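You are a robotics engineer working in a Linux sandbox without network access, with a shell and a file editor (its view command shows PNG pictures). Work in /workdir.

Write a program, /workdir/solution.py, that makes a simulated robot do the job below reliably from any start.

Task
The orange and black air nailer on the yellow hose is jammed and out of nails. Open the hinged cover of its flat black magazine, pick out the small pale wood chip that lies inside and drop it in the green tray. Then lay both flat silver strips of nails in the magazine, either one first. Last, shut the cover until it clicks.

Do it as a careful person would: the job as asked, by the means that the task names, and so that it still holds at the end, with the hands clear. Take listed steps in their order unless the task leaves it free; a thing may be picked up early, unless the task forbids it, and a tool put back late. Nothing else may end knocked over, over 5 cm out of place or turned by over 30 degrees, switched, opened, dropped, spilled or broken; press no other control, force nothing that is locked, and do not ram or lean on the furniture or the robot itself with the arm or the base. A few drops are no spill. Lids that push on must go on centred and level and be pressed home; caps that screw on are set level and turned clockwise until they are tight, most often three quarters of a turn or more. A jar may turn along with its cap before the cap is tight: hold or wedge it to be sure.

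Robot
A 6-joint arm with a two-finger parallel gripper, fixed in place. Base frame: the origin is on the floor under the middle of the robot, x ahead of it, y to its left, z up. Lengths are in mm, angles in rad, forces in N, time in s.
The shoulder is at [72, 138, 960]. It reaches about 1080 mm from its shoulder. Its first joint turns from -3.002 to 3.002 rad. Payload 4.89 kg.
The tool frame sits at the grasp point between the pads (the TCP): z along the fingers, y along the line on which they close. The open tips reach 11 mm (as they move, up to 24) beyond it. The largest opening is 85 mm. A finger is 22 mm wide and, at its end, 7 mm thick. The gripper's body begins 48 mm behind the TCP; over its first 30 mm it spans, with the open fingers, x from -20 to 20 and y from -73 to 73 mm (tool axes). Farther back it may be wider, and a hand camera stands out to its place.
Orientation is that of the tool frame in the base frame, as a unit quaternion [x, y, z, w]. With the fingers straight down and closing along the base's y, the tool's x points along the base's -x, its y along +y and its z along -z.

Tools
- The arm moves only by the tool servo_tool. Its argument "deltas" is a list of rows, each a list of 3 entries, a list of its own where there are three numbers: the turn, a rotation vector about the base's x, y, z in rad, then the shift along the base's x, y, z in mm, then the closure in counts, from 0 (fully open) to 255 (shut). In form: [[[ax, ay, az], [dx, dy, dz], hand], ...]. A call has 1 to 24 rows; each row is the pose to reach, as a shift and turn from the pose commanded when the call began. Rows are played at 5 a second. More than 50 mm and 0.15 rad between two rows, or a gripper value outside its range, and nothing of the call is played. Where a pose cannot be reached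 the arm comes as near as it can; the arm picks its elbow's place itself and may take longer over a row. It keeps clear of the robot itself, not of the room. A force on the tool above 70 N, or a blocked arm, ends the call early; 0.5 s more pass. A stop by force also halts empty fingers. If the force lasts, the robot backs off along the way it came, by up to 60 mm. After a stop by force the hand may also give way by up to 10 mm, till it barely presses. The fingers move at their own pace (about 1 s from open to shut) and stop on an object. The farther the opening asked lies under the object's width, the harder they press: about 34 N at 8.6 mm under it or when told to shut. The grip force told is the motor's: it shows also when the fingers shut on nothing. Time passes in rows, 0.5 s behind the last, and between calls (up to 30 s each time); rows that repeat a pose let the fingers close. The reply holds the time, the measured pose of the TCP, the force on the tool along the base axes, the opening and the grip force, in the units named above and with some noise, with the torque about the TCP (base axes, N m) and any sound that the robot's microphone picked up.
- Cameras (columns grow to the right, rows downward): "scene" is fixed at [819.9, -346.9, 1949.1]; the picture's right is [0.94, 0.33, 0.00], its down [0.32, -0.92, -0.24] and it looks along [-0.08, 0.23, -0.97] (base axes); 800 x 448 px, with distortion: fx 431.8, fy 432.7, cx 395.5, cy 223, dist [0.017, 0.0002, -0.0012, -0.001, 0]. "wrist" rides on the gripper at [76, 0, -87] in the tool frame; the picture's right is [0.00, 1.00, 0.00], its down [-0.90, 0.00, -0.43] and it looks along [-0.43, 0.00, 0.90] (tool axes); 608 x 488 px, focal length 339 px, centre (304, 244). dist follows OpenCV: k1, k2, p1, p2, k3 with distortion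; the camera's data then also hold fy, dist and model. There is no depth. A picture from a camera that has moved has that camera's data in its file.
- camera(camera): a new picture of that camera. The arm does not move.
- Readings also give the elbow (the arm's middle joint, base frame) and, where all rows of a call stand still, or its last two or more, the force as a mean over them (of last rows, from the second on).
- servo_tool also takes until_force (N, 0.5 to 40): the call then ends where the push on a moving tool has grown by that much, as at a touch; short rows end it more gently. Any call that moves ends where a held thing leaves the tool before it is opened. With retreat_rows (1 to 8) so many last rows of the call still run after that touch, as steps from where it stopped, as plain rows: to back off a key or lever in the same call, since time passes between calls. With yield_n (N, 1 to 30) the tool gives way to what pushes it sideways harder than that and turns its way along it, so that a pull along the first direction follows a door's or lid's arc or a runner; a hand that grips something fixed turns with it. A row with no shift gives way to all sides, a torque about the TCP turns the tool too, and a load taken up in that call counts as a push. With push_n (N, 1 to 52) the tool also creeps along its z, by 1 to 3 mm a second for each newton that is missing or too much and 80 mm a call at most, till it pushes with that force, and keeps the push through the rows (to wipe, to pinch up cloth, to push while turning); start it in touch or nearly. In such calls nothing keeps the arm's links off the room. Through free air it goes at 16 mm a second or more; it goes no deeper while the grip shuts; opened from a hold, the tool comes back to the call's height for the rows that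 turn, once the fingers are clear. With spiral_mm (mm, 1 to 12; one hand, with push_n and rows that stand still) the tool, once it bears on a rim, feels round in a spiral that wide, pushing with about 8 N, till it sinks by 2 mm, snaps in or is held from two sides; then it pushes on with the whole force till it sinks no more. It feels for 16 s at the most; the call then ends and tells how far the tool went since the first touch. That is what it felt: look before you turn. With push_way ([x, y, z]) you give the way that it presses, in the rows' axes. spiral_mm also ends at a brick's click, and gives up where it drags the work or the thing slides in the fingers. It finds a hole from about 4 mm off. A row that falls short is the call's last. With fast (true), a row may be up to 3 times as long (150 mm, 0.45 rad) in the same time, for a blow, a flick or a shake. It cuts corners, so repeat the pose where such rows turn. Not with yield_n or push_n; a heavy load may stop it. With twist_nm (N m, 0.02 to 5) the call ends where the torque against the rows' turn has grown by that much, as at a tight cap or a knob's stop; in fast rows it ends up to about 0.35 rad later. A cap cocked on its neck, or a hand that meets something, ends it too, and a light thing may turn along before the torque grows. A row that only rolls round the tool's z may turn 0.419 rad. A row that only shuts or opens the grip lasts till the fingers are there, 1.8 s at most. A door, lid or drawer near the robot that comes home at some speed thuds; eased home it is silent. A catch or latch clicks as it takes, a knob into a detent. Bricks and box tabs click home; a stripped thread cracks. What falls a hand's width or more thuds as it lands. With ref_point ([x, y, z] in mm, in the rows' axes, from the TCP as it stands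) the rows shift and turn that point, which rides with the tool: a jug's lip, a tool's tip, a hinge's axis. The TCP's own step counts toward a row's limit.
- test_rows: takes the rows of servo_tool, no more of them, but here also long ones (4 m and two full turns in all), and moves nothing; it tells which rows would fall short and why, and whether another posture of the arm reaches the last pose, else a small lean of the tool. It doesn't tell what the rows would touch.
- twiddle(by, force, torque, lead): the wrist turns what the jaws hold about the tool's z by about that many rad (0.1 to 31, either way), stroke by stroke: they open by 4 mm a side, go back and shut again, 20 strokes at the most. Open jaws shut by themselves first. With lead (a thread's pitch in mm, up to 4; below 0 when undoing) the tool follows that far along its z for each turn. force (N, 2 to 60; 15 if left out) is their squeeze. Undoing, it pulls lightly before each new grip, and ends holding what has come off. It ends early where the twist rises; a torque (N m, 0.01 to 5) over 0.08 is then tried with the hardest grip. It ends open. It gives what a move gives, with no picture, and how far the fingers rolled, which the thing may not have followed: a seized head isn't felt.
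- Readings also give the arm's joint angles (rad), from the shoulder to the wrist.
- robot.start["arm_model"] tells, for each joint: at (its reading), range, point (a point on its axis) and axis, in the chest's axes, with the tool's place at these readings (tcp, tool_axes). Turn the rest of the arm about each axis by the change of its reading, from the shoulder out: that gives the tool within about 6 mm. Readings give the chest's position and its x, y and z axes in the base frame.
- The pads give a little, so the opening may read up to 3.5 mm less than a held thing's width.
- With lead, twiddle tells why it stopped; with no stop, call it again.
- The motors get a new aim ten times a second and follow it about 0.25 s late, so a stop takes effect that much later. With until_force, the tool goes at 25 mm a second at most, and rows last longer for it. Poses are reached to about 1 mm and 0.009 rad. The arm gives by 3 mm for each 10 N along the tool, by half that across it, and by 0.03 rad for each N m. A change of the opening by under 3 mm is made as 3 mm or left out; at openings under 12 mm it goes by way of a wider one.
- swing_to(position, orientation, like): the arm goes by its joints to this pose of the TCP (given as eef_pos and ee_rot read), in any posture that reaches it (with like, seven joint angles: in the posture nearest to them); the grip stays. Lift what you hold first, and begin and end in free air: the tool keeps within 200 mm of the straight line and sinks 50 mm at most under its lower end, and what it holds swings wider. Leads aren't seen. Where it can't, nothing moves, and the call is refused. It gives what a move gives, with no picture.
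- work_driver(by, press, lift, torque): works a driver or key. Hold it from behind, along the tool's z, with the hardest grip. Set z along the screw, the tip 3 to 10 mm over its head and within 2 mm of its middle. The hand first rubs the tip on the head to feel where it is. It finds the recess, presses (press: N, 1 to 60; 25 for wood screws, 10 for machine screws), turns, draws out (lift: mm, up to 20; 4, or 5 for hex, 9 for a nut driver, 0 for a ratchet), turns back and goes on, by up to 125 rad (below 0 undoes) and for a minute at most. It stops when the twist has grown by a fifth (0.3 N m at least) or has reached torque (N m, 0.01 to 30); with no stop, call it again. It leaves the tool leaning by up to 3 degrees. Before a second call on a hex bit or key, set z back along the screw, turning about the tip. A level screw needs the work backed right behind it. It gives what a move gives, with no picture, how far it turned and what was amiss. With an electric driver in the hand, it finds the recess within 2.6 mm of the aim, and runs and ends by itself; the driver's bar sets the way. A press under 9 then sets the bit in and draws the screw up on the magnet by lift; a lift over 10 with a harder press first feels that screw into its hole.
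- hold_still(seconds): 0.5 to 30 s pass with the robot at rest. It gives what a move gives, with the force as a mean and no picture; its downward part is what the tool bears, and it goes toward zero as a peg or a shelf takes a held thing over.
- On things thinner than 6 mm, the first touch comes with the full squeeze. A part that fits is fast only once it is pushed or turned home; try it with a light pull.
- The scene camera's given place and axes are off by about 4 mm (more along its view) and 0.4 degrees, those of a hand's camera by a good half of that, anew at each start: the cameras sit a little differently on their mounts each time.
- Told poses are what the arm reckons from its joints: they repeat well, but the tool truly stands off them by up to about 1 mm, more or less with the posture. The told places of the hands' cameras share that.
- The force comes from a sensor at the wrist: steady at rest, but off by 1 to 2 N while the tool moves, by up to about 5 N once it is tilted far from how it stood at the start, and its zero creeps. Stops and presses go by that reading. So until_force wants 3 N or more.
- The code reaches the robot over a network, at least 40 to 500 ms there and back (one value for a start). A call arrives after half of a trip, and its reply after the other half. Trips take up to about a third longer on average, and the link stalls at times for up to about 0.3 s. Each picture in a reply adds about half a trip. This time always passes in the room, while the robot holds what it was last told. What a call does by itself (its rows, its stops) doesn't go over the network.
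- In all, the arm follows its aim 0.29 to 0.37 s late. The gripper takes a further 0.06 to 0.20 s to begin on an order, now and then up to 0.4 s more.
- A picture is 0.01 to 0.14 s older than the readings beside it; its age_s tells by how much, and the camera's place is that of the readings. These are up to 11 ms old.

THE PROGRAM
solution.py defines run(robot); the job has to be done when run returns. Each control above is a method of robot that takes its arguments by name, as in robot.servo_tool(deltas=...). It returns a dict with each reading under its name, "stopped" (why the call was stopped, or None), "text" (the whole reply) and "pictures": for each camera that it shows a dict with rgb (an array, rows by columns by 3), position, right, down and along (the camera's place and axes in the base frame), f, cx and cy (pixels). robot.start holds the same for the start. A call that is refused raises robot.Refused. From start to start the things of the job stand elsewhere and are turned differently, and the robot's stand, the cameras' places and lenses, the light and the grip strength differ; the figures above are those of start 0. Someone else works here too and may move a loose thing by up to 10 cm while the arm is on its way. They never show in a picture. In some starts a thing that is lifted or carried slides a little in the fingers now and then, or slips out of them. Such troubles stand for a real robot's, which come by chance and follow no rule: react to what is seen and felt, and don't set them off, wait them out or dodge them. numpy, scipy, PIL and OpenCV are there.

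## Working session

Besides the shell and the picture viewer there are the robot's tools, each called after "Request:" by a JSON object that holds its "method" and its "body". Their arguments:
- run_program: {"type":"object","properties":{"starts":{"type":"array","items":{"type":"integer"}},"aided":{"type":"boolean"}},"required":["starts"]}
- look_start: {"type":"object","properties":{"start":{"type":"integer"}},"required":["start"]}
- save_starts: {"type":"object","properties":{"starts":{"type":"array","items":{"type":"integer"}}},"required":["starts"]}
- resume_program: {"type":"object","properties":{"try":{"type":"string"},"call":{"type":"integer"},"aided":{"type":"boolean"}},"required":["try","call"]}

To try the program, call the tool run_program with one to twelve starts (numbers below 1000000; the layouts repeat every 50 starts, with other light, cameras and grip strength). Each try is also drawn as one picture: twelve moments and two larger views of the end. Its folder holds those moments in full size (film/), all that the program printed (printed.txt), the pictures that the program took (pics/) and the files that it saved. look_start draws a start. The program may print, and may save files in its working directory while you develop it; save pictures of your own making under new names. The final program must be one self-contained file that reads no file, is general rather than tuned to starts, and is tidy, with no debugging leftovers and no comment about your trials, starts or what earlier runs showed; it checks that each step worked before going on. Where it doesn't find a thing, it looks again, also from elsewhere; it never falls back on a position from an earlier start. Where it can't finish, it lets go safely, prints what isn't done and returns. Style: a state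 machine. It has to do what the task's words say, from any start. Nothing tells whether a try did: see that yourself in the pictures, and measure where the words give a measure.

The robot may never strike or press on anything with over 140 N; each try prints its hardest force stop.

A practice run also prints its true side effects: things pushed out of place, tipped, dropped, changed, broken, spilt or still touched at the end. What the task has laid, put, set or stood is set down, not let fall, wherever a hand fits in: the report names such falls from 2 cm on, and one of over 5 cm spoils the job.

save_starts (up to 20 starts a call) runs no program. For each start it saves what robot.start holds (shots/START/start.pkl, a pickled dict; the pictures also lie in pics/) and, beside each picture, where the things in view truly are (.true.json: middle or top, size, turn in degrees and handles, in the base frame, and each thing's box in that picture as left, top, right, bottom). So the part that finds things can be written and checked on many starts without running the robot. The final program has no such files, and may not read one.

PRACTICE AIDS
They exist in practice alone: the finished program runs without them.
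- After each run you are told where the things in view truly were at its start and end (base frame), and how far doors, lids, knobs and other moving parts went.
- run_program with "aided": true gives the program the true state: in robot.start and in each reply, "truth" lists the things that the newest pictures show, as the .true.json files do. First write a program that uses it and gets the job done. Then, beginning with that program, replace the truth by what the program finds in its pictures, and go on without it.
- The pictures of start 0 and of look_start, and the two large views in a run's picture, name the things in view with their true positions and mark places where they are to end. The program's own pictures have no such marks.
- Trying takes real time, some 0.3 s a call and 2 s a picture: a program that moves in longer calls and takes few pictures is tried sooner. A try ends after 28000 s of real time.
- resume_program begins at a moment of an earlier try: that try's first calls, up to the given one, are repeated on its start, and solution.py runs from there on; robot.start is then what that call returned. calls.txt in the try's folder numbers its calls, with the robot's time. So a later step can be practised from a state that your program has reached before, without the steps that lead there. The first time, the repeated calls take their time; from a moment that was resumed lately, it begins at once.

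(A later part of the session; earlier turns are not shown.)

View /workdir/v/m0.png

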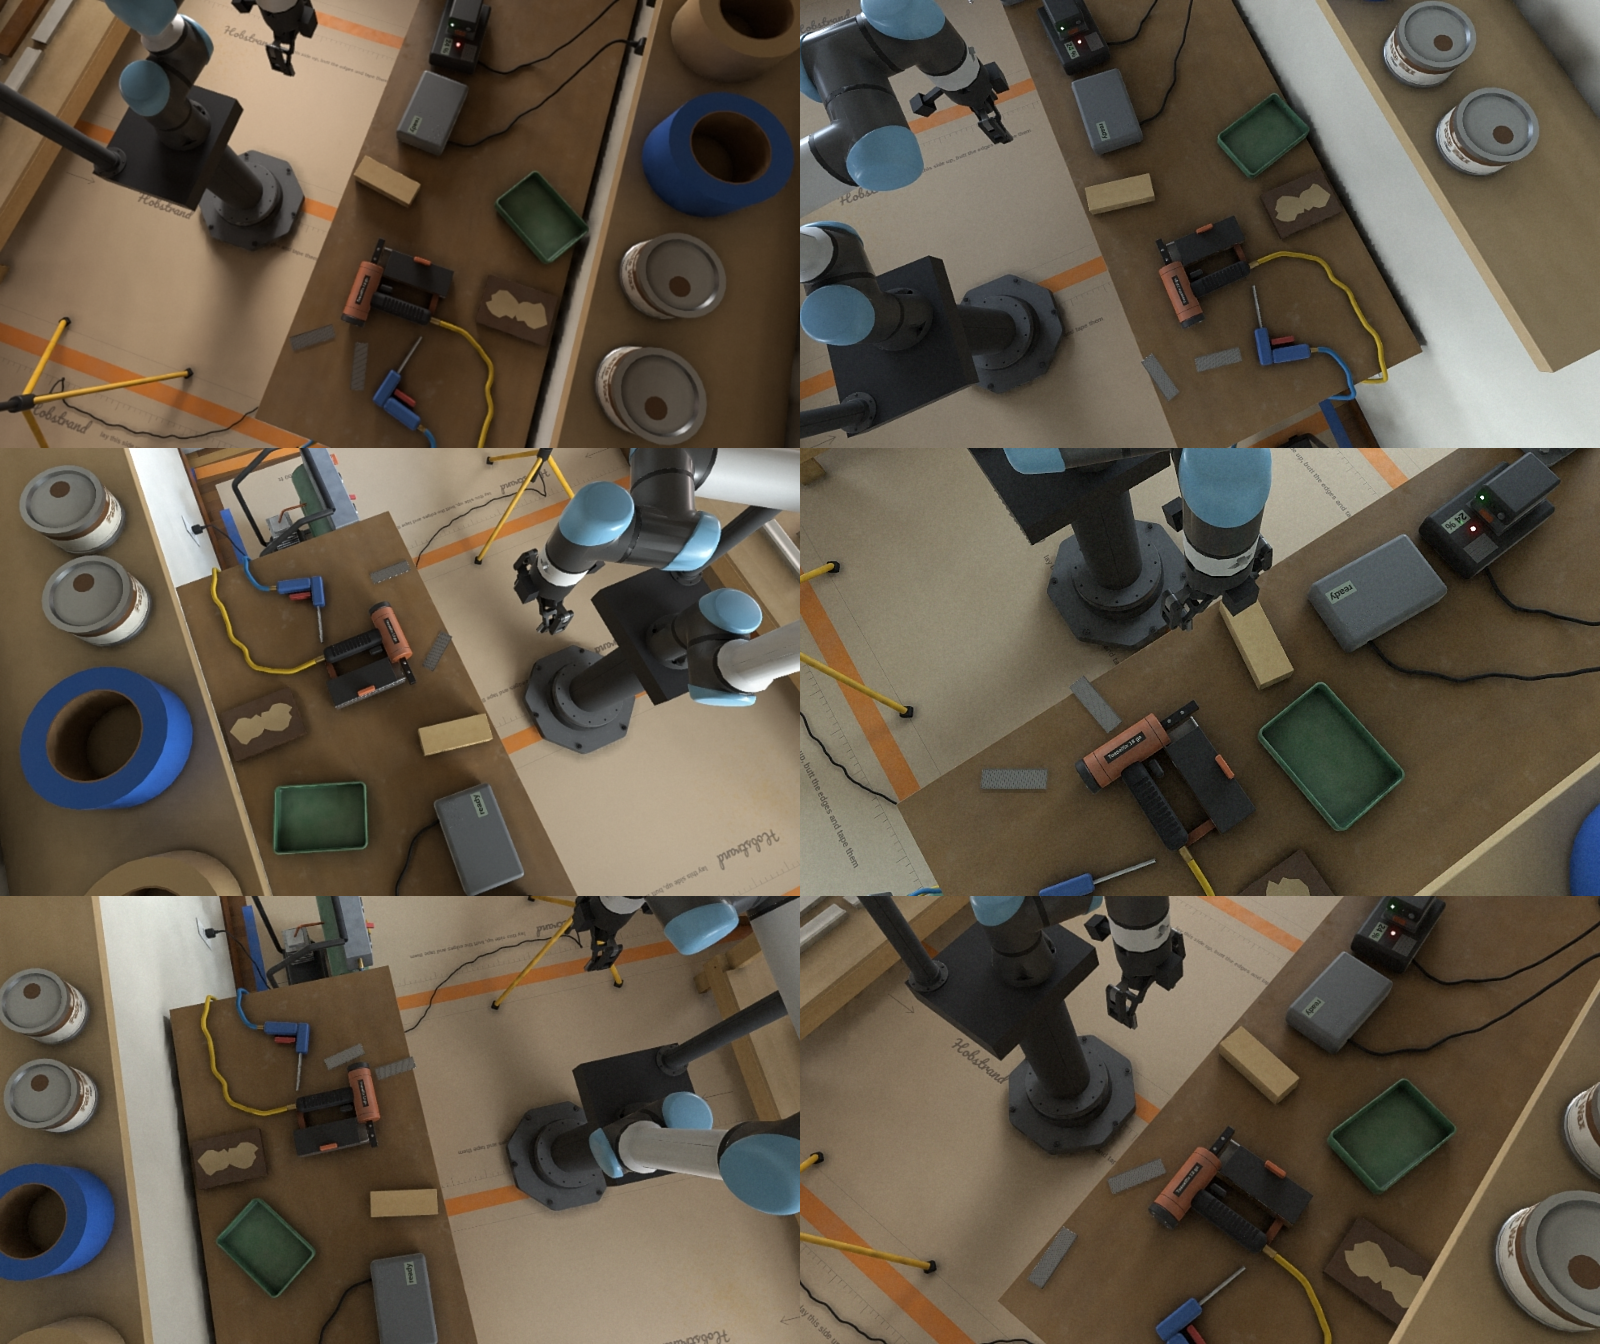

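View /workdir/v/z.png

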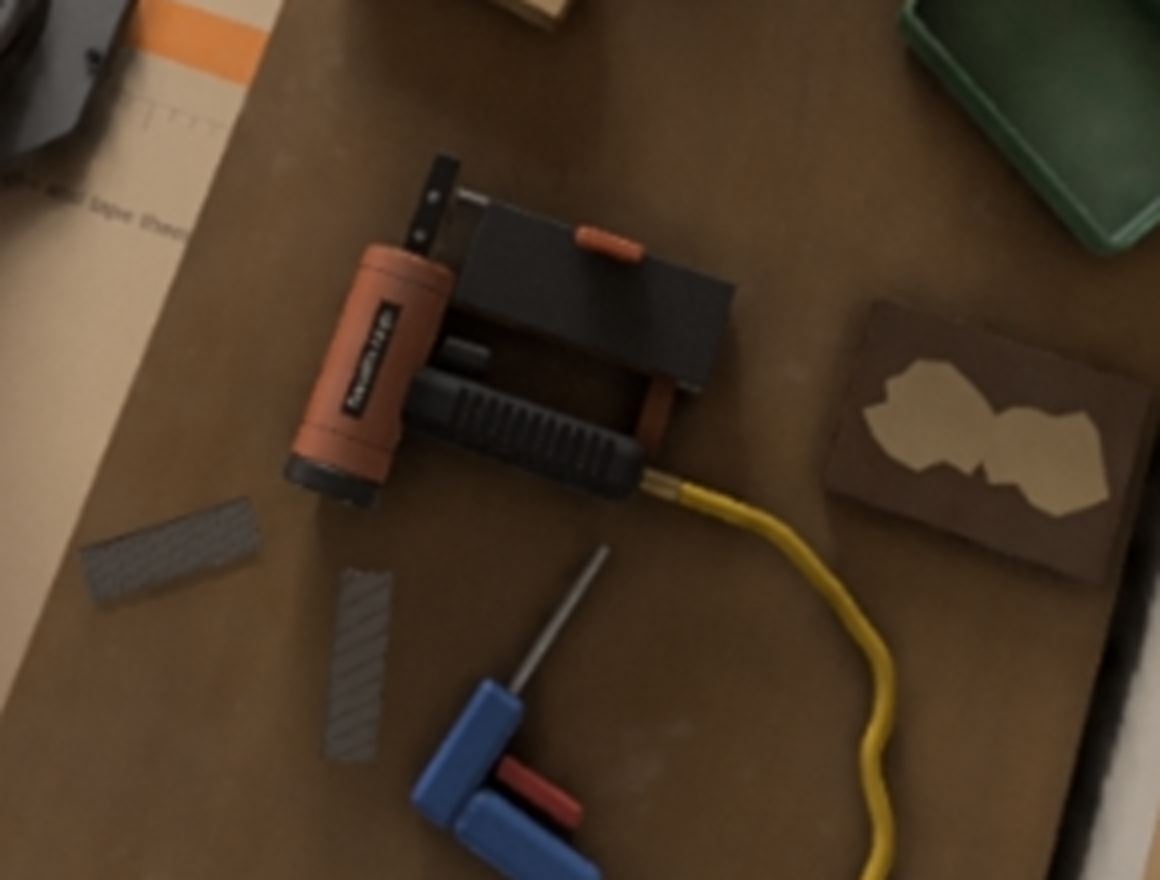

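```bash
cd /workdir; cat > summ.py <<'E'
import json,pickle,glob,numpy as np,cv2
for s in range(30):
    t=json.load(open(f'shots/{s}/pics/000_scene.true.json'))
    d=pickle.load(open(f'shots/{s}/start.pkl','rb'))
    T={}
    for th in t['things']: T.setdefault(th['name'],[]).append(th)
    m=T['nailer magazine'][0]; M=np.array(m['top'])
    rel=lambda th:(np.array(th['centre'])[:2]-M[:2]).astype(int).tolist()+[int(th['yaw'])]
    print(s,'mag',M.astype(int).tolist(),m['yaw'],'tray',[rel(x) for x in T.get('sorting tray',[])],'strips',[rel(x) for x in T.get('brad strip',[])],'eef',np.round(d['eef_pos']).astype(int).tolist(),np.round(d['ee_rot'],2).tolist(),'f',d['pictures']['scene']['f'],d['pictures']['wrist']['f'], d['pictures']['scene']['rgb'].shape[:2],d['pictures']['wrist']['rgb'].shape[:2])
names={}
for s in range(30):
  for c in('scene','wrist'):
    t=json.load(open(f'shots/{s}/pics/000_{c}.true.json'))
    M=[np.array(th['top']) for th in json.load(open(f'shots/{s}/pics/000_scene.true.json'))['things'] if th['name']=='nailer magazine'][0]
    for th in t['things']:
        if 'centre' in th and th['name'] not in('brad strip','sorting tray'): names.setdefault(th['name'],set()).add((tuple((np.array(th['centre'])-[M[0],M[1],0]).tolist()),tuple(th.get('size',[])),th.get('yaw')))
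for k,v in names.items(): print(k,v)
E
python3 summ.py
```

```text
0 mag [820, -198, 900] 90.0 tray [[255, 237, -33]] strips [[-52, -248, -166], [-180, -223, 126]] eef [462, 100, 1196] [0.0, 1.0, 0.0, 0.0] f 431.8 338.6 (448, 800) (488, 608)
1 mag [820, -148, 900] 90.0 tray [[252, 198, -165]] strips [[-218, -237, -167], [-81, -256, 79]] eef [532, 176, 1183] [0.0, 1.0, 0.0, 0.0] f 438.1 338.6 (448, 800) (488, 608)
2 mag [870, -198, 900] 90.0 tray [[207, 246, 160]] strips [[-193, -9, 128], [-170, -257, -90]] eef [543, -140, 1164] [0.0, 1.0, 0.0, 0.0] f 441.6 338.6 (448, 800) (488, 608)
3 mag [770, -198, 900] 90.0 tray [[86, 181, 5]] strips [[-169, -257, 146], [-201, -85, 97]] eef [621, -87, 1149] [0.0, 1.0, 0.0, -0.0] f 598.6 338.6 (448, 800) (488, 608)
4 mag [870, -148, 900] 90.0 tray [[204, 227, 126]] strips [[-71, -203, 103], [-195, -144, -84]] eef [282, -358, 1214] [0.0, 1.0, 0.0, 0.0] f 464.1 338.6 (448, 800) (488, 608)
5 mag [820, -148, 900] 90.0 tray [[143, 225, 74]] strips [[-191, -120, 150], [-213, -322, 7]] eef [551, -100, 1172] [0.0, 1.0, 0.0, 0.0] f 563.1 338.6 (448, 800) (488, 608)
6 mag [570, -298, 900] 90.0 tray [[282, 223, 72]] strips [[-196, -86, 113], [-93, -292, 92]] eef [499, -262, 1199] [0.0, 1.0, 0.0, 0.0] f 598.6 338.6 (448, 800) (488, 608)
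7 mag [570, -398, 900] 90.0 tray [[255, 223, -144]] strips [[-130, -217, 91], [-206, -136, -15]] eef [306, -512, 1156] [0.0, 1.0, 0.0, 0.0] f 598.6 338.6 (448, 800) (488, 608)
8 mag [820, -198, 900] 90.0 tray [[260, 230, 88]] strips [[-187, -87, -141], [-191, -257, -39]] eef [474, 6, 1228] [0.0, 1.0, 0.0, 0.0] f 440.9 338.6 (448, 800) (488, 608)
9 mag [820, -98, 900] 90.0 tray [[248, 197, 97]] strips [[-203, -67, -47], [-211, -316, -177]] eef [564, 148, 1134] [0.0, 1.0, 0.0, 0.0] f 590.7 338.6 (448, 800) (488, 608)
10 mag [770, -148, 900] 90.0 tray [[217, 191, -90]] strips [[-195, -134, 39], [-86, -274, 120]] eef [512, -229, 1178] [0.0, 1.0, 0.0, 0.0] f 591.6 338.6 (448, 800) (488, 608)
11 mag [770, -148, 900] 90.0 tray [[140, 198, -75]] strips [[-106, -256, -129], [-198, -104, -32]] eef [495, -263, 1179] [0.0, 1.0, 0.0, 0.0] f 598.6 338.6 (448, 800) (488, 608)
12 mag [820, -98, 900] 90.0 tray [[171, 225, -146]] strips [[-198, -95, 13], [-138, -289, 87]] eef [558, 53, 1145] [0.0, 1.0, 0.0, 0.0] f 454.1 338.6 (448, 800) (488, 608)
13 mag [770, -198, 900] 90.0 tray [[159, 239, -155]] strips [[-201, -104, 174], [-87, -231, -167]] eef [560, -21, 1198] [0.0, 1.0, 0.0, 0.0] f 436.3 338.6 (448, 800) (488, 608)
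14 mag [820, -198, 900] 90.0 tray [[165, 234, -172]] strips [[-220, 12, -12], [-49, -260, -168]] eef [489, -331, 1164] [0.0, 1.0, 0.0, 0.0] f 386.5 338.6 (448, 800) (488, 608)
15 mag [820, -198, 900] 90.0 tray [[163, 253, -2]] strips [[-191, -80, -141], [-162, -234, -44]] eef [259, -447, 1154] [0.0, 1.0, 0.0, 0.0] f 598.6 338.6 (448, 800) (488, 608)
16 mag [820, -148, 900] 90.0 tray [[137, 171, -166]] strips [[-170, -212, -88], [-136, -274, 89]] eef [538, 155, 1188] [0.0, 1.0, 0.0, 0.0] f 598.6 338.6 (448, 800) (488, 608)
17 mag [820, -198, 900] 90.0 tray [[178, 207, 74]] strips [[-226, -385, -178], [-210, -116, 154]] eef [418, -373, 1173] [0.0, 1.0, 0.0, 0.0] f 385.8 338.6 (448, 800) (488, 608)
18 mag [820, -198, 900] 90.0 tray [[209, 205, 11]] strips [[-71, -235, -85], [-219, -138, 177]] eef [359, -309, 1210] [0.0, 1.0, 0.0, 0.0] f 598.6 338.6 (448, 800) (488, 608)
19 mag [770, -198, 900] 90.0 tray [[150, 182, 178]] strips [[-69, -255, 14], [-205, -180, 30]] eef [426, 208, 1213] [0.0, 1.0, 0.0, 0.0] f 598.6 338.6 (448, 800) (488, 608)
20 mag [870, -198, 900] 90.0 tray [[191, 200, 80]] strips [[-196, -78, 137], [-141, -272, -52]] eef [505, -243, 1183] [0.0, 1.0, 0.0, 0.0] f 418.7 338.6 (448, 800) (488, 608)
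21 mag [770, -148, 900] 90.0 tray [[111, 239, -172]] strips [[-198, -130, 53], [-170, -257, -90]] eef [449, 280, 1180] [0.0, 1.0, 0.0, 0.0] f 372.0 338.6 (448, 800) (488, 608)
22 mag [870, -148, 900] 90.0 tray [[183, 217, -105]] strips [[-198, -186, -45], [-122, -258, -87]] eef [538, -157, 1130] [0.0, 1.0, 0.0, 0.0] f 409.1 338.6 (448, 800) (488, 608)
23 mag [820, -148, 900] 90.0 tray [[184, 204, -139]] strips [[-123, -258, 62], [-31, -265, 2]] eef [448, 278, 1140] [0.0, 1.0, 0.0, 0.0] f 527.8 338.6 (448, 800) (488, 608)
24 mag [770, -198, 900] 90.0 tray [[183, 206, 157]] strips [[-201, -125, 109], [-140, -275, -89]] eef [578, 89, 1160] [-0.0, 1.0, 0.0, 0.0] f 359.9 338.6 (448, 800) (488, 608)
25 mag [820, -148, 900] 90.0 tray [[133, 222, 120]] strips [[-208, -173, -171], [-92, -276, 67]] eef [545, -4, 1169] [-0.0, 1.0, 0.0, 0.0] f 549.6 338.6 (448, 800) (488, 608)
26 mag [770, -98, 900] 90.0 tray [[206, 214, 98]] strips [[-169, -187, 3], [-58, -259, -158]] eef [443, 171, 1220] [-0.0, 1.0, 0.0, 0.0] f 450.7 338.6 (448, 800) (488, 608)
27 mag [870, -148, 900] 90.0 tray [[119, 227, 12]] strips [[-203, -152, 4], [-170, -257, -90]] eef [520, -84, 1156] [0.0, 1.0, 0.0, 0.0] f 445.6 338.6 (448, 800) (488, 608)
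28 mag [820, -148, 900] 90.0 tray [[218, 216, 98]] strips [[-126, -269, 137], [-188, -33, -147]] eef [528, -7, 1176] [0.0, 1.0, 0.0, 0.0] f 440.8 338.6 (448, 800) (488, 608)
29 mag [820, -98, 900] 90.0 tray [[126, 224, 12]] strips [[-121, -209, -108], [-170, -257, -90]] eef [549, -113, 1204] [0.0, 1.0, 0.0, 0.0] f 463.4 338.6 (448, 800) (488, 608)
nailer magazine cover {((11.0, 4.0, 918.0), (), None)}
nailing block {((-140.0, 198.0, 899.0), (160.0, 60.0, 38.0), -10.0)}
spare charger {((-90.0, 418.0, 905.0), (200.0, 130.0, 50.0), -94.0)}
bench charger battery gauge button {((-69.0, 643.0, 970.0), (), None)}
brad nailer trigger {((-50.0, -60.0, 910.0), (), None)}
brad nailer {((-17.0, -56.0, 909.0), (213.0, 224.0, 59.0), 90.0)}
wax tin {((240.0, -9.0, 1520.0), (80.0, 80.0, 40.0), -89.0)}
blow gun {((91.0, -237.0, 892.0), (180.0, 136.0, 24.0), 75.0)}
battery pack {((-92.0, 701.0, 960.0), (114.0, 76.0, 58.0), -87.0)}
battery charger {((-90.0, 668.0, 905.0), (200.0, 130.0, 50.0), -87.0)}
spare charger cord {((148.0, 491.0, 971.0), (), None)}
```

View /workdir/v/m1.png

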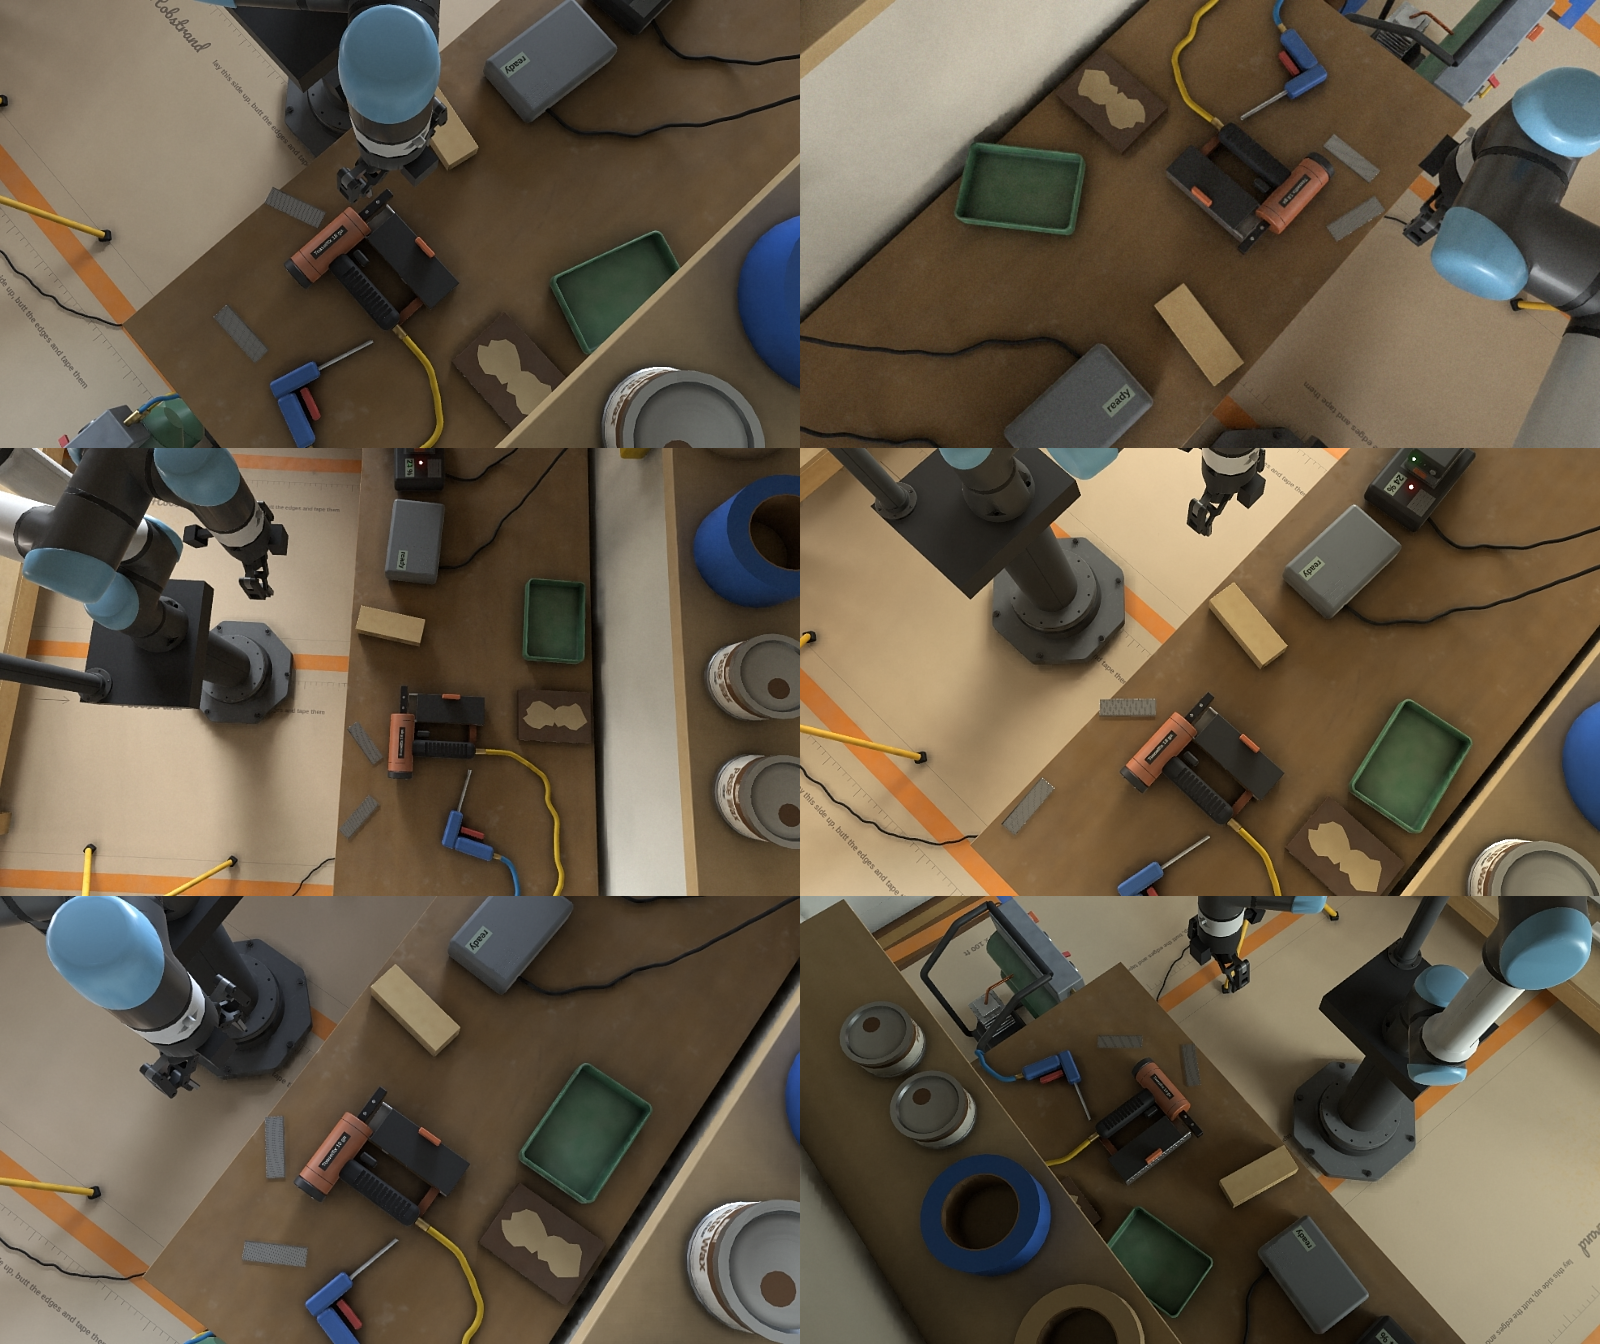

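```bash
cd /workdir; mkdir -p dev; cat > dev/lib.py <<'E'
import numpy as np, cv2, pickle
from scipy.spatial.transform import Rotation as Rot
np.set_printoptions(precision=2,suppress=True,linewidth=200)
DOWN=Rot.from_quat([0,1,0,0])
def ori(yaw=0,rx=0,ry=0):
    return Rot.from_euler('x',rx,degrees=True)*Rot.from_euler('y',ry,degrees=True)*Rot.from_euler('z',yaw,degrees=True)*DOWN
def counts(w): return int(np.clip(round(255*(1-w/85.)),0,255))
class A:
    def __init__(s,robot,hand=0):
        s.r=robot; s.last=robot.start; s.hand=hand; s.n=0
    @property
    def p(s): return np.array(s.last['eef_pos'],float)
    @property
    def R(s): return Rot.from_quat(s.last['ee_rot'])
    def show(s,tag=''):
        l=s.last
        print(tag,'t',l['time_s'],'p',s.p,'rv',np.degrees((s.R*DOWN.inv()).as_rotvec()),'F',l['wrist_force'],'M',l['moment'],'w',l['gripper_width'],'g',l['grasp_force'],'stop',l['stopped'],{k:v for k,v in l.items() if 'sound' in k or 'mean' in k})
    def path(s,poses,hand=None,step=40,astep=0.12,tag='',**kw):
        if hand is not None: s.hand=hand
        rows=[];p0,R0=s.p,s.R;p,R=p0,R0
        for q,Q in poses:
            q=np.array(q,float);Q=R if Q is None else Q
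            rv=(Q*R.inv()).as_rotvec()
            n=max(1,int(np.ceil(max(np.linalg.norm(q-p)/step,np.linalg.norm(rv)/astep))))
            for i in range(1,n+1): rows.append((p+(q-p)*i/n,Rot.from_rotvec(rv*i/n)*R))
            p,R=q,Q
        while rows:
            part,rows=rows[:24],rows[24:]
            s.last=s.r.servo_tool(deltas=[[(Q*R0.inv()).as_rotvec().tolist(),(q-p0).tolist(),s.hand] for q,Q in part],**kw)
            p0,R0=part[-1]
            if s.last['stopped']: break
        s.show(tag); return s.last
    def go(s,p,R=None,**kw): return s.path([(p,R)],**kw)
    def grip(s,hand,n=1,tag='grip'):
        s.hand=hand
        s.last=s.r.servo_tool(deltas=[[[0,0,0],[0,0,0],hand]]*n); s.show(tag); return s.last
    def pic(s,name,cam='wrist'):
        l=s.r.camera(camera=cam); s.last=l
        pickle.dump({k:v for k,v in l.items()},open(name+'.pkl','wb'))
        return l
def things(l,name): return [t for t in l['truth'] if t['name']==name]
E
cat > dev/t1.py <<'E'
def run(robot):
    a=A(robot)
    print(robot.start['truth'])
    M=np.array(things(robot.start,'nailer magazine')[0]['top'])
    l=a.go(M+[0,0,200],ori()); print(l['text']); print(l.keys(), l['pictures'].keys())
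    l=a.pic('a'); print(l['text']); print(l['truth'])
    a.go(M+[30,0,90],ori()); a.pic('b')
    a.go(M+[0,40,90],ori(-90)); a.pic('c')
    a.go(M+[0,30,80],ori(-90,-35)); a.pic('d')
    a.go(M+[0,0,150],ori(-90,0)); a.pic('e','scene')
E
cat dev/lib.py dev/t1.py > solution.py
```

```text
(no output)
```

Request:
{"method": "run_program", "body": {"starts": [0], "aided": true}}

```text
start 0: the program crashed; ended at 3 s after 2 calls; force stops 0; side effects: none; picture: runs/003_start0/film.png
truly, at the start (base frame, mm): nailer magazine cover middle [831.0, -194.0, 918.0], turned to -0.0 degrees (shut 0.0, open 95.0); sorting tray middle [1075.0, 39.0, 897.0], turned -33.0 degrees; brad strip middle [768.0, -446.0, 881.0], turned -166.0 degrees; nailer magazine top [820.0, -198.0, 900.0], turned 90.0 degrees; brad strip middle [640.0, -421.0, 881.0], turned 126.0 degrees; nailing block middle [680.0, 0.0, 899.0], turned -10.0 degrees; spare charger middle [730.0, 220.0, 905.0], turned -94.0 degrees
truly, at the end (base frame, mm): nailer magazine cover middle [831.0, -194.0, 918.0], turned to -0.0 degrees (shut 0.0, open 95.0); sorting tray middle [1075.0, 39.0, 897.0], turned -33.0 degrees; brad strip middle [768.0, -446.0, 881.0], turned -166.0 degrees; nailer magazine top [820.0, -198.0, 900.0], turned 90.0 degrees; brad strip middle [640.0, -421.0, 881.0], turned 126.0 degrees; brad nailer trigger middle [770.0, -258.0, 910.0], slid to -0.0 (shut 0.0, open 6.0); brad nailer middle [803.0, -254.0, 909.0], turned 90.0 degrees; nailing block middle [680.0, 0.0, 899.0], turned -10.0 degrees; walnut panel middle [1080.0, -200.0, 889.0], turned 0.0 degrees; blow gun trigger middle [891.0, -475.0, 892.0], slid to -0.0 (shut 0.0, open 8.0); blow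 gun middle [911.0, -435.0, 892.0], turned 75.0 degrees
truly, parts that move: nailer magazine cover turns from 0 (shut) to 95 (open) degrees: -0 at the start, -0 to -0 on the way, -0 at the end; brad nailer trigger slides from 0 (shut) to 6 (open) mm: -0 at the start, -0 to -0 on the way, -0 at the end; blow gun trigger slides from 0 (shut) to 8 (open) mm: -0 at the start, -0 to -0 on the way, -0 at the end
"joints allow a turn about the tool's z of", 'chest position', 'chest axes', 'truth', 'pictures']) dict_keys([])
taken
[{'name': 'nailer magazine cover', 'centre': [831.0, -194.0, 918.0], 'handles': [[830.0, -170.0, 929.0]], 'moves': 'turns', 'axis': [1.0, 0.0, 0.0], 'pivot': [820.0, -230.0, 918.0], 'now': -0.0, 'shut_open': [0.0, 95.0]}, {'name': 'sorting tray', 'centre': [1075.0, 39.0, 897.0], 'size': [200.0, 140.0, 35.0], 'yaw': -33.0, 'tilt': 0, 'foot_top_z': [880.0, 915.0]}, {'name': 'brad strip', 'centre': [768.0, -446.0, 881.0], 'size': [32.0, 105.0, 2.0], 'yaw': -166.0, 'tilt': 0, 'foot_top_z': [880.0, 882.0]}, {'name': 'nailer magazine', 'top': [820.0, -198.0, 900.0], 'size': [54.0, 160.0], 'yaw': 90.0}, {'name': 'brad strip', 'centre': [640.0, -421.0, 881.0], 'size': [32.0, 105.0, 2.0], 'yaw': 126.0, 'tilt': 0, 'foot_top_z': [880.0, 882.0]}, {'name': 'brad nailer trigger', 'centre': [770.0, -258.0, 910.0], 'moves': 'slides', 'axis': [0.0, -1.0, -0.01], 'now': -0.0, 'shut_open': [0.0, 6.0]}, {'name': 'brad nailer', 'centre': [803.0, -254.0, 909.0], 'size': [213.0, 224.0, 59.0], 'yaw': 90.0, 'tilt': 0, 'foot_top_z': [879.0, 940.0]}, {'name': 'nailing block', 'centre': [680.0, 0.0, 899.0], 'size': [160.0, 60.0, 38.0], 'yaw': -10.0, 'tilt': 0, 'foot_top_z': [880.0, 918.0]}, {'name': 'walnut panel', 'centre': [1080.0, -200.0, 889.0], 'size': [170.0, 120.0, 18.0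], 'yaw': 0.0, 'tilt': 0, 'foot_top_z': [880.0, 898.0]}, {'name': 'blow gun trigger', 'centre': [891.0, -475.0, 892.0], 'moves': 'slides', 'axis': [-0.26, -0.97, 0.0], 'now': -0.0, 'shut_open': [0.0, 8.0]}, {'name': 'blow gun', 'centre': [911.0, -435.0, 892.0], 'size': [180.0, 136.0, 24.0], 'yaw': 75.0, 'tilt': 0, 'foot_top_z': [880.0, 904.0]}]
Traceback (most recent call last):
  File "solution.py", line 48, in run
    a.go(M+[30,0,90],ori()); a.pic('b')
    ~~~~^^^^^^^^^^^^^^^^^^^
  File "solution.py", line 33, in go
    def go(s,p,R=None,**kw): return s.path([(p,R)],**kw)
                                    ~~~~~~^^^^^^^^^^^^^^
  File "solution.py", line 20, in path
    rows=[];p0,R0=s.p,s.R;p,R=p0,R0
                  ^^^
  File "solution.py", line 12, in p
    def p(s): return np.array(s.last['eef_pos'],float)
                              ~~~~~~^^^^^^^^^^^
KeyError: 'eef_pos'
```

```bash
cd /workdir; sed -i 's/l=s.r.camera(camera=cam); s.last=l/l=s.r.camera(camera=cam)/' dev/lib.py; cat dev/lib.py dev/t1.py > solution.py; ls -R runs/003_start0; head -c 3000 runs/003_start0/printed.txt | tail -c 1500; cat runs/003_start0/calls.txt
```

```text
runs/003_start0:
a.pkl
calls.txt
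film
film.png
pics
printed.txt
solution.py

runs/003_start0/film:
00_0s.png
01_0s.png
02_0s.png
03_0s.png
04_0s.png
05_0s.png
06_3s.png
07_3s.png
08_3s.png
09_3s.png
10_3s.png
11_3s.png

runs/003_start0/pics:
000_scene.json
000_scene.png
000_wrist.json
000_wrist.png
002_wrist.json
002_wrist.png
 959.9]
chest axes: [[1.0, -0.0001, -0.0001], [0.0001, 1.0, 0.0], [0.0001, 0.0, 1.0]]
dict_keys(['stopped', 'text', 'time_s', 'eef_pos', 'ee_rot', 'wrist_force', 'moment', 'gripper_width', 'grasp_force', 'joint angles', 'elbow', "joints allow a turn about the tool's z of", 'chest position', 'chest axes', 'truth', 'pictures']) dict_keys([])
taken
[{'name': 'nailer magazine cover', 'centre': [831.0, -194.0, 918.0], 'handles': [[830.0, -170.0, 929.0]], 'moves': 'turns', 'axis': [1.0, 0.0, 0.0], 'pivot': [820.0, -230.0, 918.0], 'now': -0.0, 'shut_open': [0.0, 95.0]}, {'name': 'sorting tray', 'centre': [1075.0, 39.0, 897.0], 'size': [200.0, 140.0, 35.0], 'yaw': -33.0, 'tilt': 0, 'foot_top_z': [880.0, 915.0]}, {'name': 'brad strip', 'centre': [768.0, -446.0, 881.0], 'size': [32.0, 105.0, 2.0], 'yaw': -166.0, 'tilt': 0, 'foot_top_z': [880.0, 882.0]}, {'name': 'nailer magazine', 'top': [820.0, -198.0, 900.0], 'size': [54.0, 160.0], 'yaw': 90.0}, {'name': 'brad strip', 'centre': [640.0, -421.0, 881.0], 'size': [32.0, 105.0, 2.0], 'yaw': 126.0, 'tilt': 0, 'foot_top_z': [880.0, 882.0]}, {'name': 'brad nailer trigger', 'centre': [770.0, -258.0, 910.0], 'moves': 'slides', 'axis': [0.0, -1.0, -0.01], 'now': -0.0, 'shut_open': [0.0, 6.0]}, {'name': 'brad nailer', 'centre': [803.0, -254.0, 909.0], 'size': [213.0, 224.0, 59.0], 'yaw': 90.0, 'tilt': 0, 'foot_top_z': [879.0, 940.0]}, {'name': 'nailing block', 'centre': [680.0, 0.0, 899.0], 'size': [160.0, 60.0, 38.0], 'yaw': -10.0, 'tilt': 0, '1 3.2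 s servo_tool
2 3.3 s camera
```

Request:
{"method": "run_program", "body": {"starts": [0], "aided": true}}

```text
start 0: the program ran to its end; ended at 13 s after 10 calls; force stops 0; side effects: none; picture: runs/004_start0/film.png
truly, at the start (base frame, mm): nailer magazine cover middle [831.0, -194.0, 918.0], turned to -0.0 degrees (shut 0.0, open 95.0); sorting tray middle [1075.0, 39.0, 897.0], turned -33.0 degrees; brad strip middle [768.0, -446.0, 881.0], turned -166.0 degrees; nailer magazine top [820.0, -198.0, 900.0], turned 90.0 degrees; brad strip middle [640.0, -421.0, 881.0], turned 126.0 degrees; nailing block middle [680.0, 0.0, 899.0], turned -10.0 degrees; spare charger middle [730.0, 220.0, 905.0], turned -94.0 degrees
truly, at the end (base frame, mm): nailer magazine cover middle [831.0, -194.0, 918.0], turned to -0.0 degrees (shut 0.0, open 95.0); sorting tray middle [1075.0, 39.0, 897.0], turned -33.0 degrees; brad strip middle [768.0, -446.0, 881.0], turned -166.0 degrees; nailer magazine top [820.0, -198.0, 900.0], turned 90.0 degrees; brad strip middle [640.0, -421.0, 881.0], turned 126.0 degrees; brad nailer trigger middle [770.0, -258.0, 910.0], slid to -0.0 (shut 0.0, open 6.0); brad nailer middle [803.0, -254.0, 909.0], turned 90.0 degrees; nailing block middle [680.0, 0.0, 899.0], turned -10.0 degrees; walnut panel middle [1080.0, -200.0, 889.0], turned 0.0 degrees; blow gun trigger middle [891.0, -475.0, 892.0], slid to -0.0 (shut 0.0, open 8.0); blow gun middle [911.0, -435.0, 892.0], turned 75.0 degrees
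truly, parts that move: nailer magazine cover turns from 0 (shut) to 95 (open) degrees: -0 at the start, -0 to -0 on the way, -0 at the end; brad nailer trigger slides from 0 (shut) to 6 (open) mm: -0 at the start, -0 to -0 on the way, -0 at the end; blow gun trigger slides from 0 (shut) to 8 (open) mm: -0 at the start, -0 to -0 on the way, -0 at the end
of: [3.491, -2.618]
chest position: [0.0, -0.1, 959.9]
chest axes: [[1.0, -0.0001, -0.0001], [0.0001, 1.0, 0.0], [0.0001, 0.0, 1.0]]
dict_keys(['stopped', 'text', 'time_s', 'eef_pos', 'ee_rot', 'wrist_force', 'moment', 'gripper_width', 'grasp_force', 'joint angles', 'elbow', "joints allow a turn about the tool's z of", 'chest position', 'chest axes', 'truth', 'pictures']) dict_keys([])
taken
[{'name': 'nailer magazine cover', 'centre': [831.0, -194.0, 918.0], 'handles': [[830.0, -170.0, 929.0]], 'moves': 'turns', 'axis': [1.0, 0.0, 0.0], 'pivot': [820.0, -230.0, 918.0], 'now': -0.0, 'shut_open': [0.0, 95.0]}, {'name': 'sorting tray', 'centre': [1075.0, 39.0, 897.0], 'size': [200.0, 140.0, 35.0], 'yaw': -33.0, 'tilt': 0, 'foot_top_z': [880.0, 915.0]}, {'name': 'brad strip', 'centre': [768.0, -446.0, 881.0], 'size': [32.0, 105.0, 2.0], 'yaw': -166.0, 'tilt': 0, 'foot_top_z': [880.0, 882.0]}, {'name': 'nailer magazine', 'top': [820.0, -198.0, 900.0], 'size': [54.0, 160.0], 'yaw': 90.0}, {'name': 'brad strip', 'centre': [640.0, -421.0, 881.0], 'size': [32.0, 105.0, 2.0], 'yaw': 126.0, 'tilt': 0, 'foot_top_z': [880.0, 882.0]}, {'name': 'brad nailer trigger', 'centre': [770.0, -258.0, 910.0], 'moves': 'slides', 'axis': [0.0, -1.0, -0.01], 'now': -0.0, 'shut_open': [0.0, 6.0]}, {'name': 'brad nailer', 'centre': [803.0, -254.0, 909.0], 'size': [213.0, 224.0, 59.0], 'yaw': 90.0, 'tilt': 0, 'foot_top_z': [879.0, 940.0]}, {'name':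 'nailing block', 'centre': [680.0, 0.0, 899.0], 'size': [160.0, 60.0, 38.0], 'yaw': -10.0, 'tilt': 0, 'foot_top_z': [880.0, 918.0]}, {'name': 'walnut panel', 'centre': [1080.0, -200.0, 889.0], 'size': [170.0, 120.0, 18.0], 'yaw': 0.0, 'tilt': 0, 'foot_top_z': [880.0, 898.0]}, {'name': 'blow gun trigger', 'centre': [891.0, -475.0, 892.0], 'moves': 'slides', 'axis': [-0.26, -0.97, 0.0], 'now': -0.0, 'shut_open': [0.0, 8.0]}, {'name': 'blow gun', 'centre': [911.0, -435.0, 892.0], 'size': [180.0, 136.0, 24.0], 'yaw': 75.0, 'tilt': 0, 'foot_top_z': [880.0, 904.0]}]
 t 4.7 p [ 850.2 -198.   990.7] rv [0. 0. 0.] F [-0.1, 0.0, 0.0] M [0.01, -0.03, 0.0] w 85.1 g 0.2 stop None {}
 t 8.5 p [ 820.2 -158.2  990.3] rv [ -0.13  -0.13 -90.16] F [0.2, -0.4, 0.1] M [0.06, 0.01, -0.01] w 85.1 g 0.1 stop None {}
 t 10.7 p [ 820.  -167.4  980.1] rv [-27.34 -27.34 -87.04] F [-1.1, -1.4, 0.2] M [0.19, -0.14, 0.11] w 85.1 g 0.0 stop None {}
 t 12.9 p [ 819.6 -198.5 1049.4] rv [  0.13  -0.13 -89.84] F [1.0, -0.4, -0.1] M [0.07, 0.14, 0.0] w 85.1 g 0.0 stop None {}
```

```bash
cd /workdir; cat > dev/mont.py <<'E'
import sys,cv2,numpy as np
out=sys.argv[1]; cols=int(sys.argv[2]); sc=float(sys.argv[3]); fs=sys.argv[4:]
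ims=[cv2.imread(f) for f in fs]
H=max(i.shape[0] for i in ims);W=max(i.shape[1] for i in ims)
g=lambda i:(255*(i/255.)**0.7).astype(np.uint8)
ims=[cv2.copyMakeBorder(g(i),0,H-i.shape[0],0,W-i.shape[1],0) for i in ims]
while len(ims)%cols: ims.append(np.zeros_like(ims[0]))
m=np.vstack([np.hstack(ims[i:i+cols]) for i in range(0,len(ims),cols)])
cv2.imwrite(out,cv2.resize(m,None,fx=sc,fy=sc,interpolation=cv2.INTER_CUBIC if sc>1 else cv2.INTER_AREA))
E
ls runs/004_start0/pics; python3 dev/mont.py v/a.png 2 1.3 runs/004_start0/pics/00[2468]_wrist.png
```

```text
000_scene.json
000_scene.png
000_wrist.json
000_wrist.png
002_wrist.json
002_wrist.png
004_wrist.json
004_wrist.png
007_wrist.json
007_wrist.png
009_wrist.json
009_wrist.png
011_scene.json
011_scene.png
```

View /workdir/v/a.png

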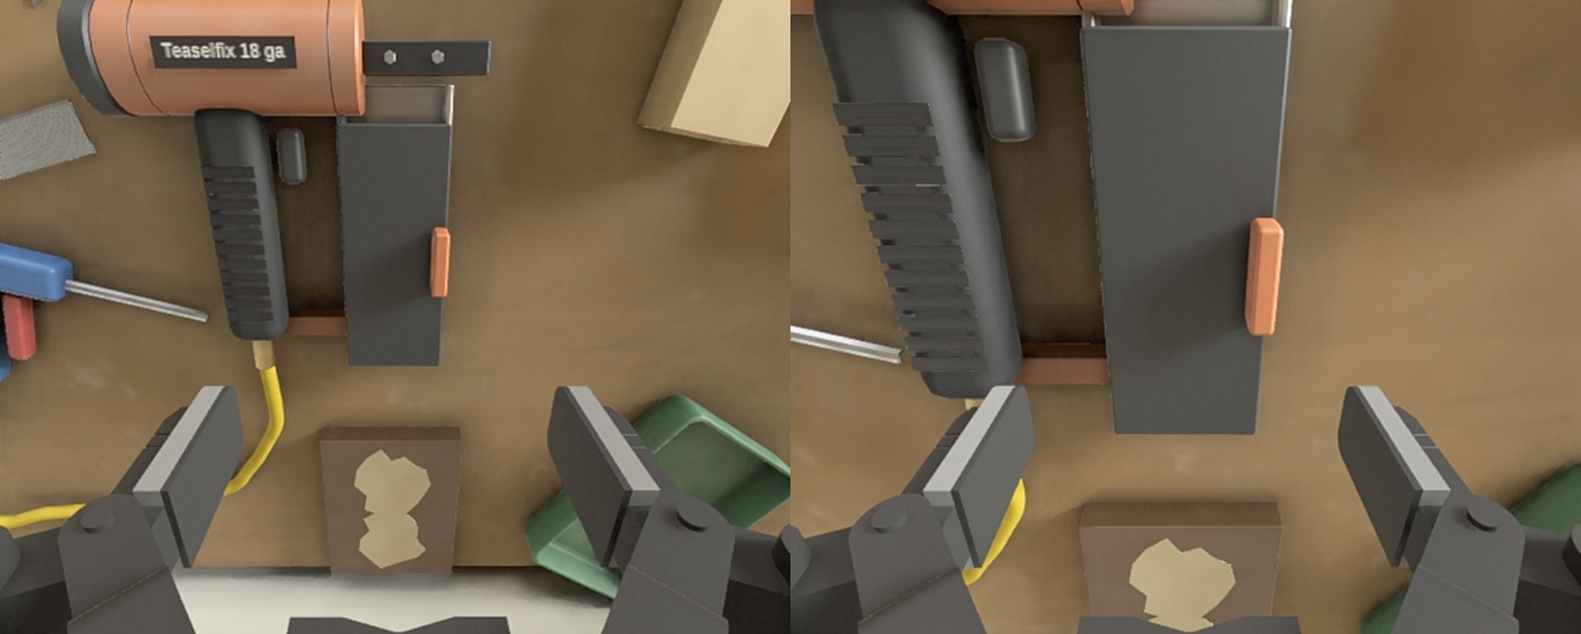

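View /workdir/runs/004_start0/film.png

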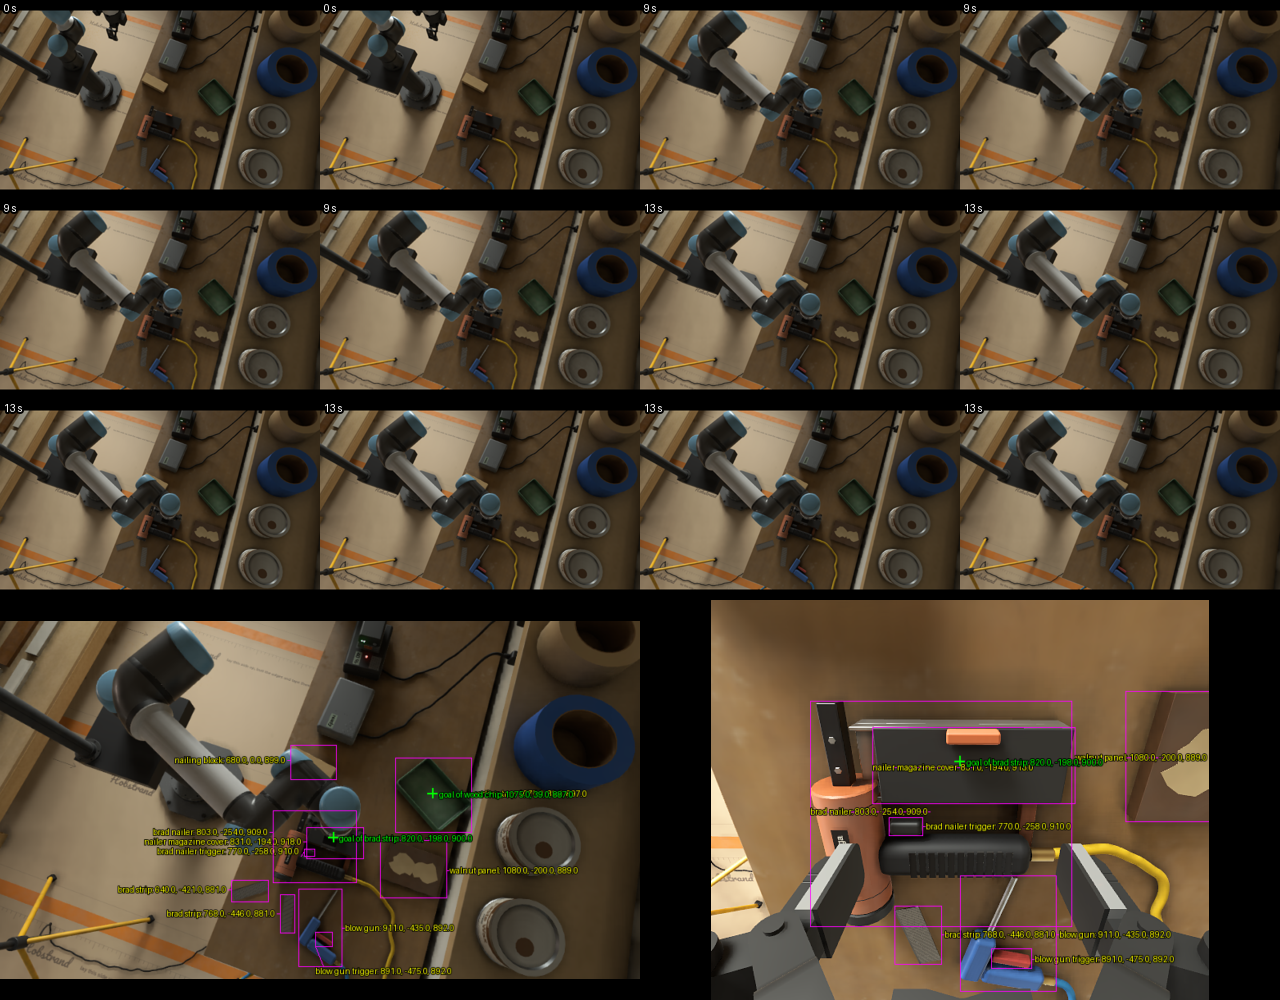

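```bash
cd /workdir; python3 dev/mont.py v/a.png 2 1.4 runs/004_start0/pics/00[79]_wrist.png; cat runs/004_start0/calls.txt; head -c 2200 runs/004_start0/printed.txt | tail -c 1000
```

```text
1 3.1 s servo_tool
2 3.3 s camera
3 4.7 s servo_tool
4 4.8 s camera
5 8.5 s servo_tool
6 8.6 s camera
7 10.7 s servo_tool
8 10.8 s camera
9 12.9 s servo_tool
10 13.0 s camera
 [0.0, 1.0, 0.0, -0.001]
wrist_force: [0.7, -0.8, 0.1]
moment: [0.09, 0.1, 0.0]
gripper_width: 85.1
grasp_force: 0.0
joint angles: [-0.426, 0.744, 0.0, 0.649, 1.393, 1.571, -0.426]
elbow: [325.0, -112.9, 1273.0]
joints allow a turn about the tool's z of: [3.491, -2.618]
chest position: [0.0, -0.1, 959.9]
chest axes: [[1.0, -0.0001, -0.0001], [0.0001, 1.0, 0.0], [0.0001, 0.0, 1.0]]
dict_keys(['stopped', 'text', 'time_s', 'eef_pos', 'ee_rot', 'wrist_force', 'moment', 'gripper_width', 'grasp_force', 'joint angles', 'elbow', "joints allow a turn about the tool's z of", 'chest position', 'chest axes', 'truth', 'pictures']) dict_keys([])
taken
[{'name': 'nailer magazine cover', 'centre': [831.0, -194.0, 918.0], 'handles': [[830.0, -170.0, 929.0]], 'moves': 'turns', 'axis': [1.0, 0.0, 0.0], 'pivot': [820.0, -230.0, 918.0], 'now': -0.0, 'shut_open': [0.0, 95.0]}, {'name': 'sorting tray', 'centre': [1075.0, 39.0, 897.0], 'size': [200.0, 140.0, 35.0], 'yaw': -33.0, 'tilt': 0, 'foot_top_z': [880.
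```

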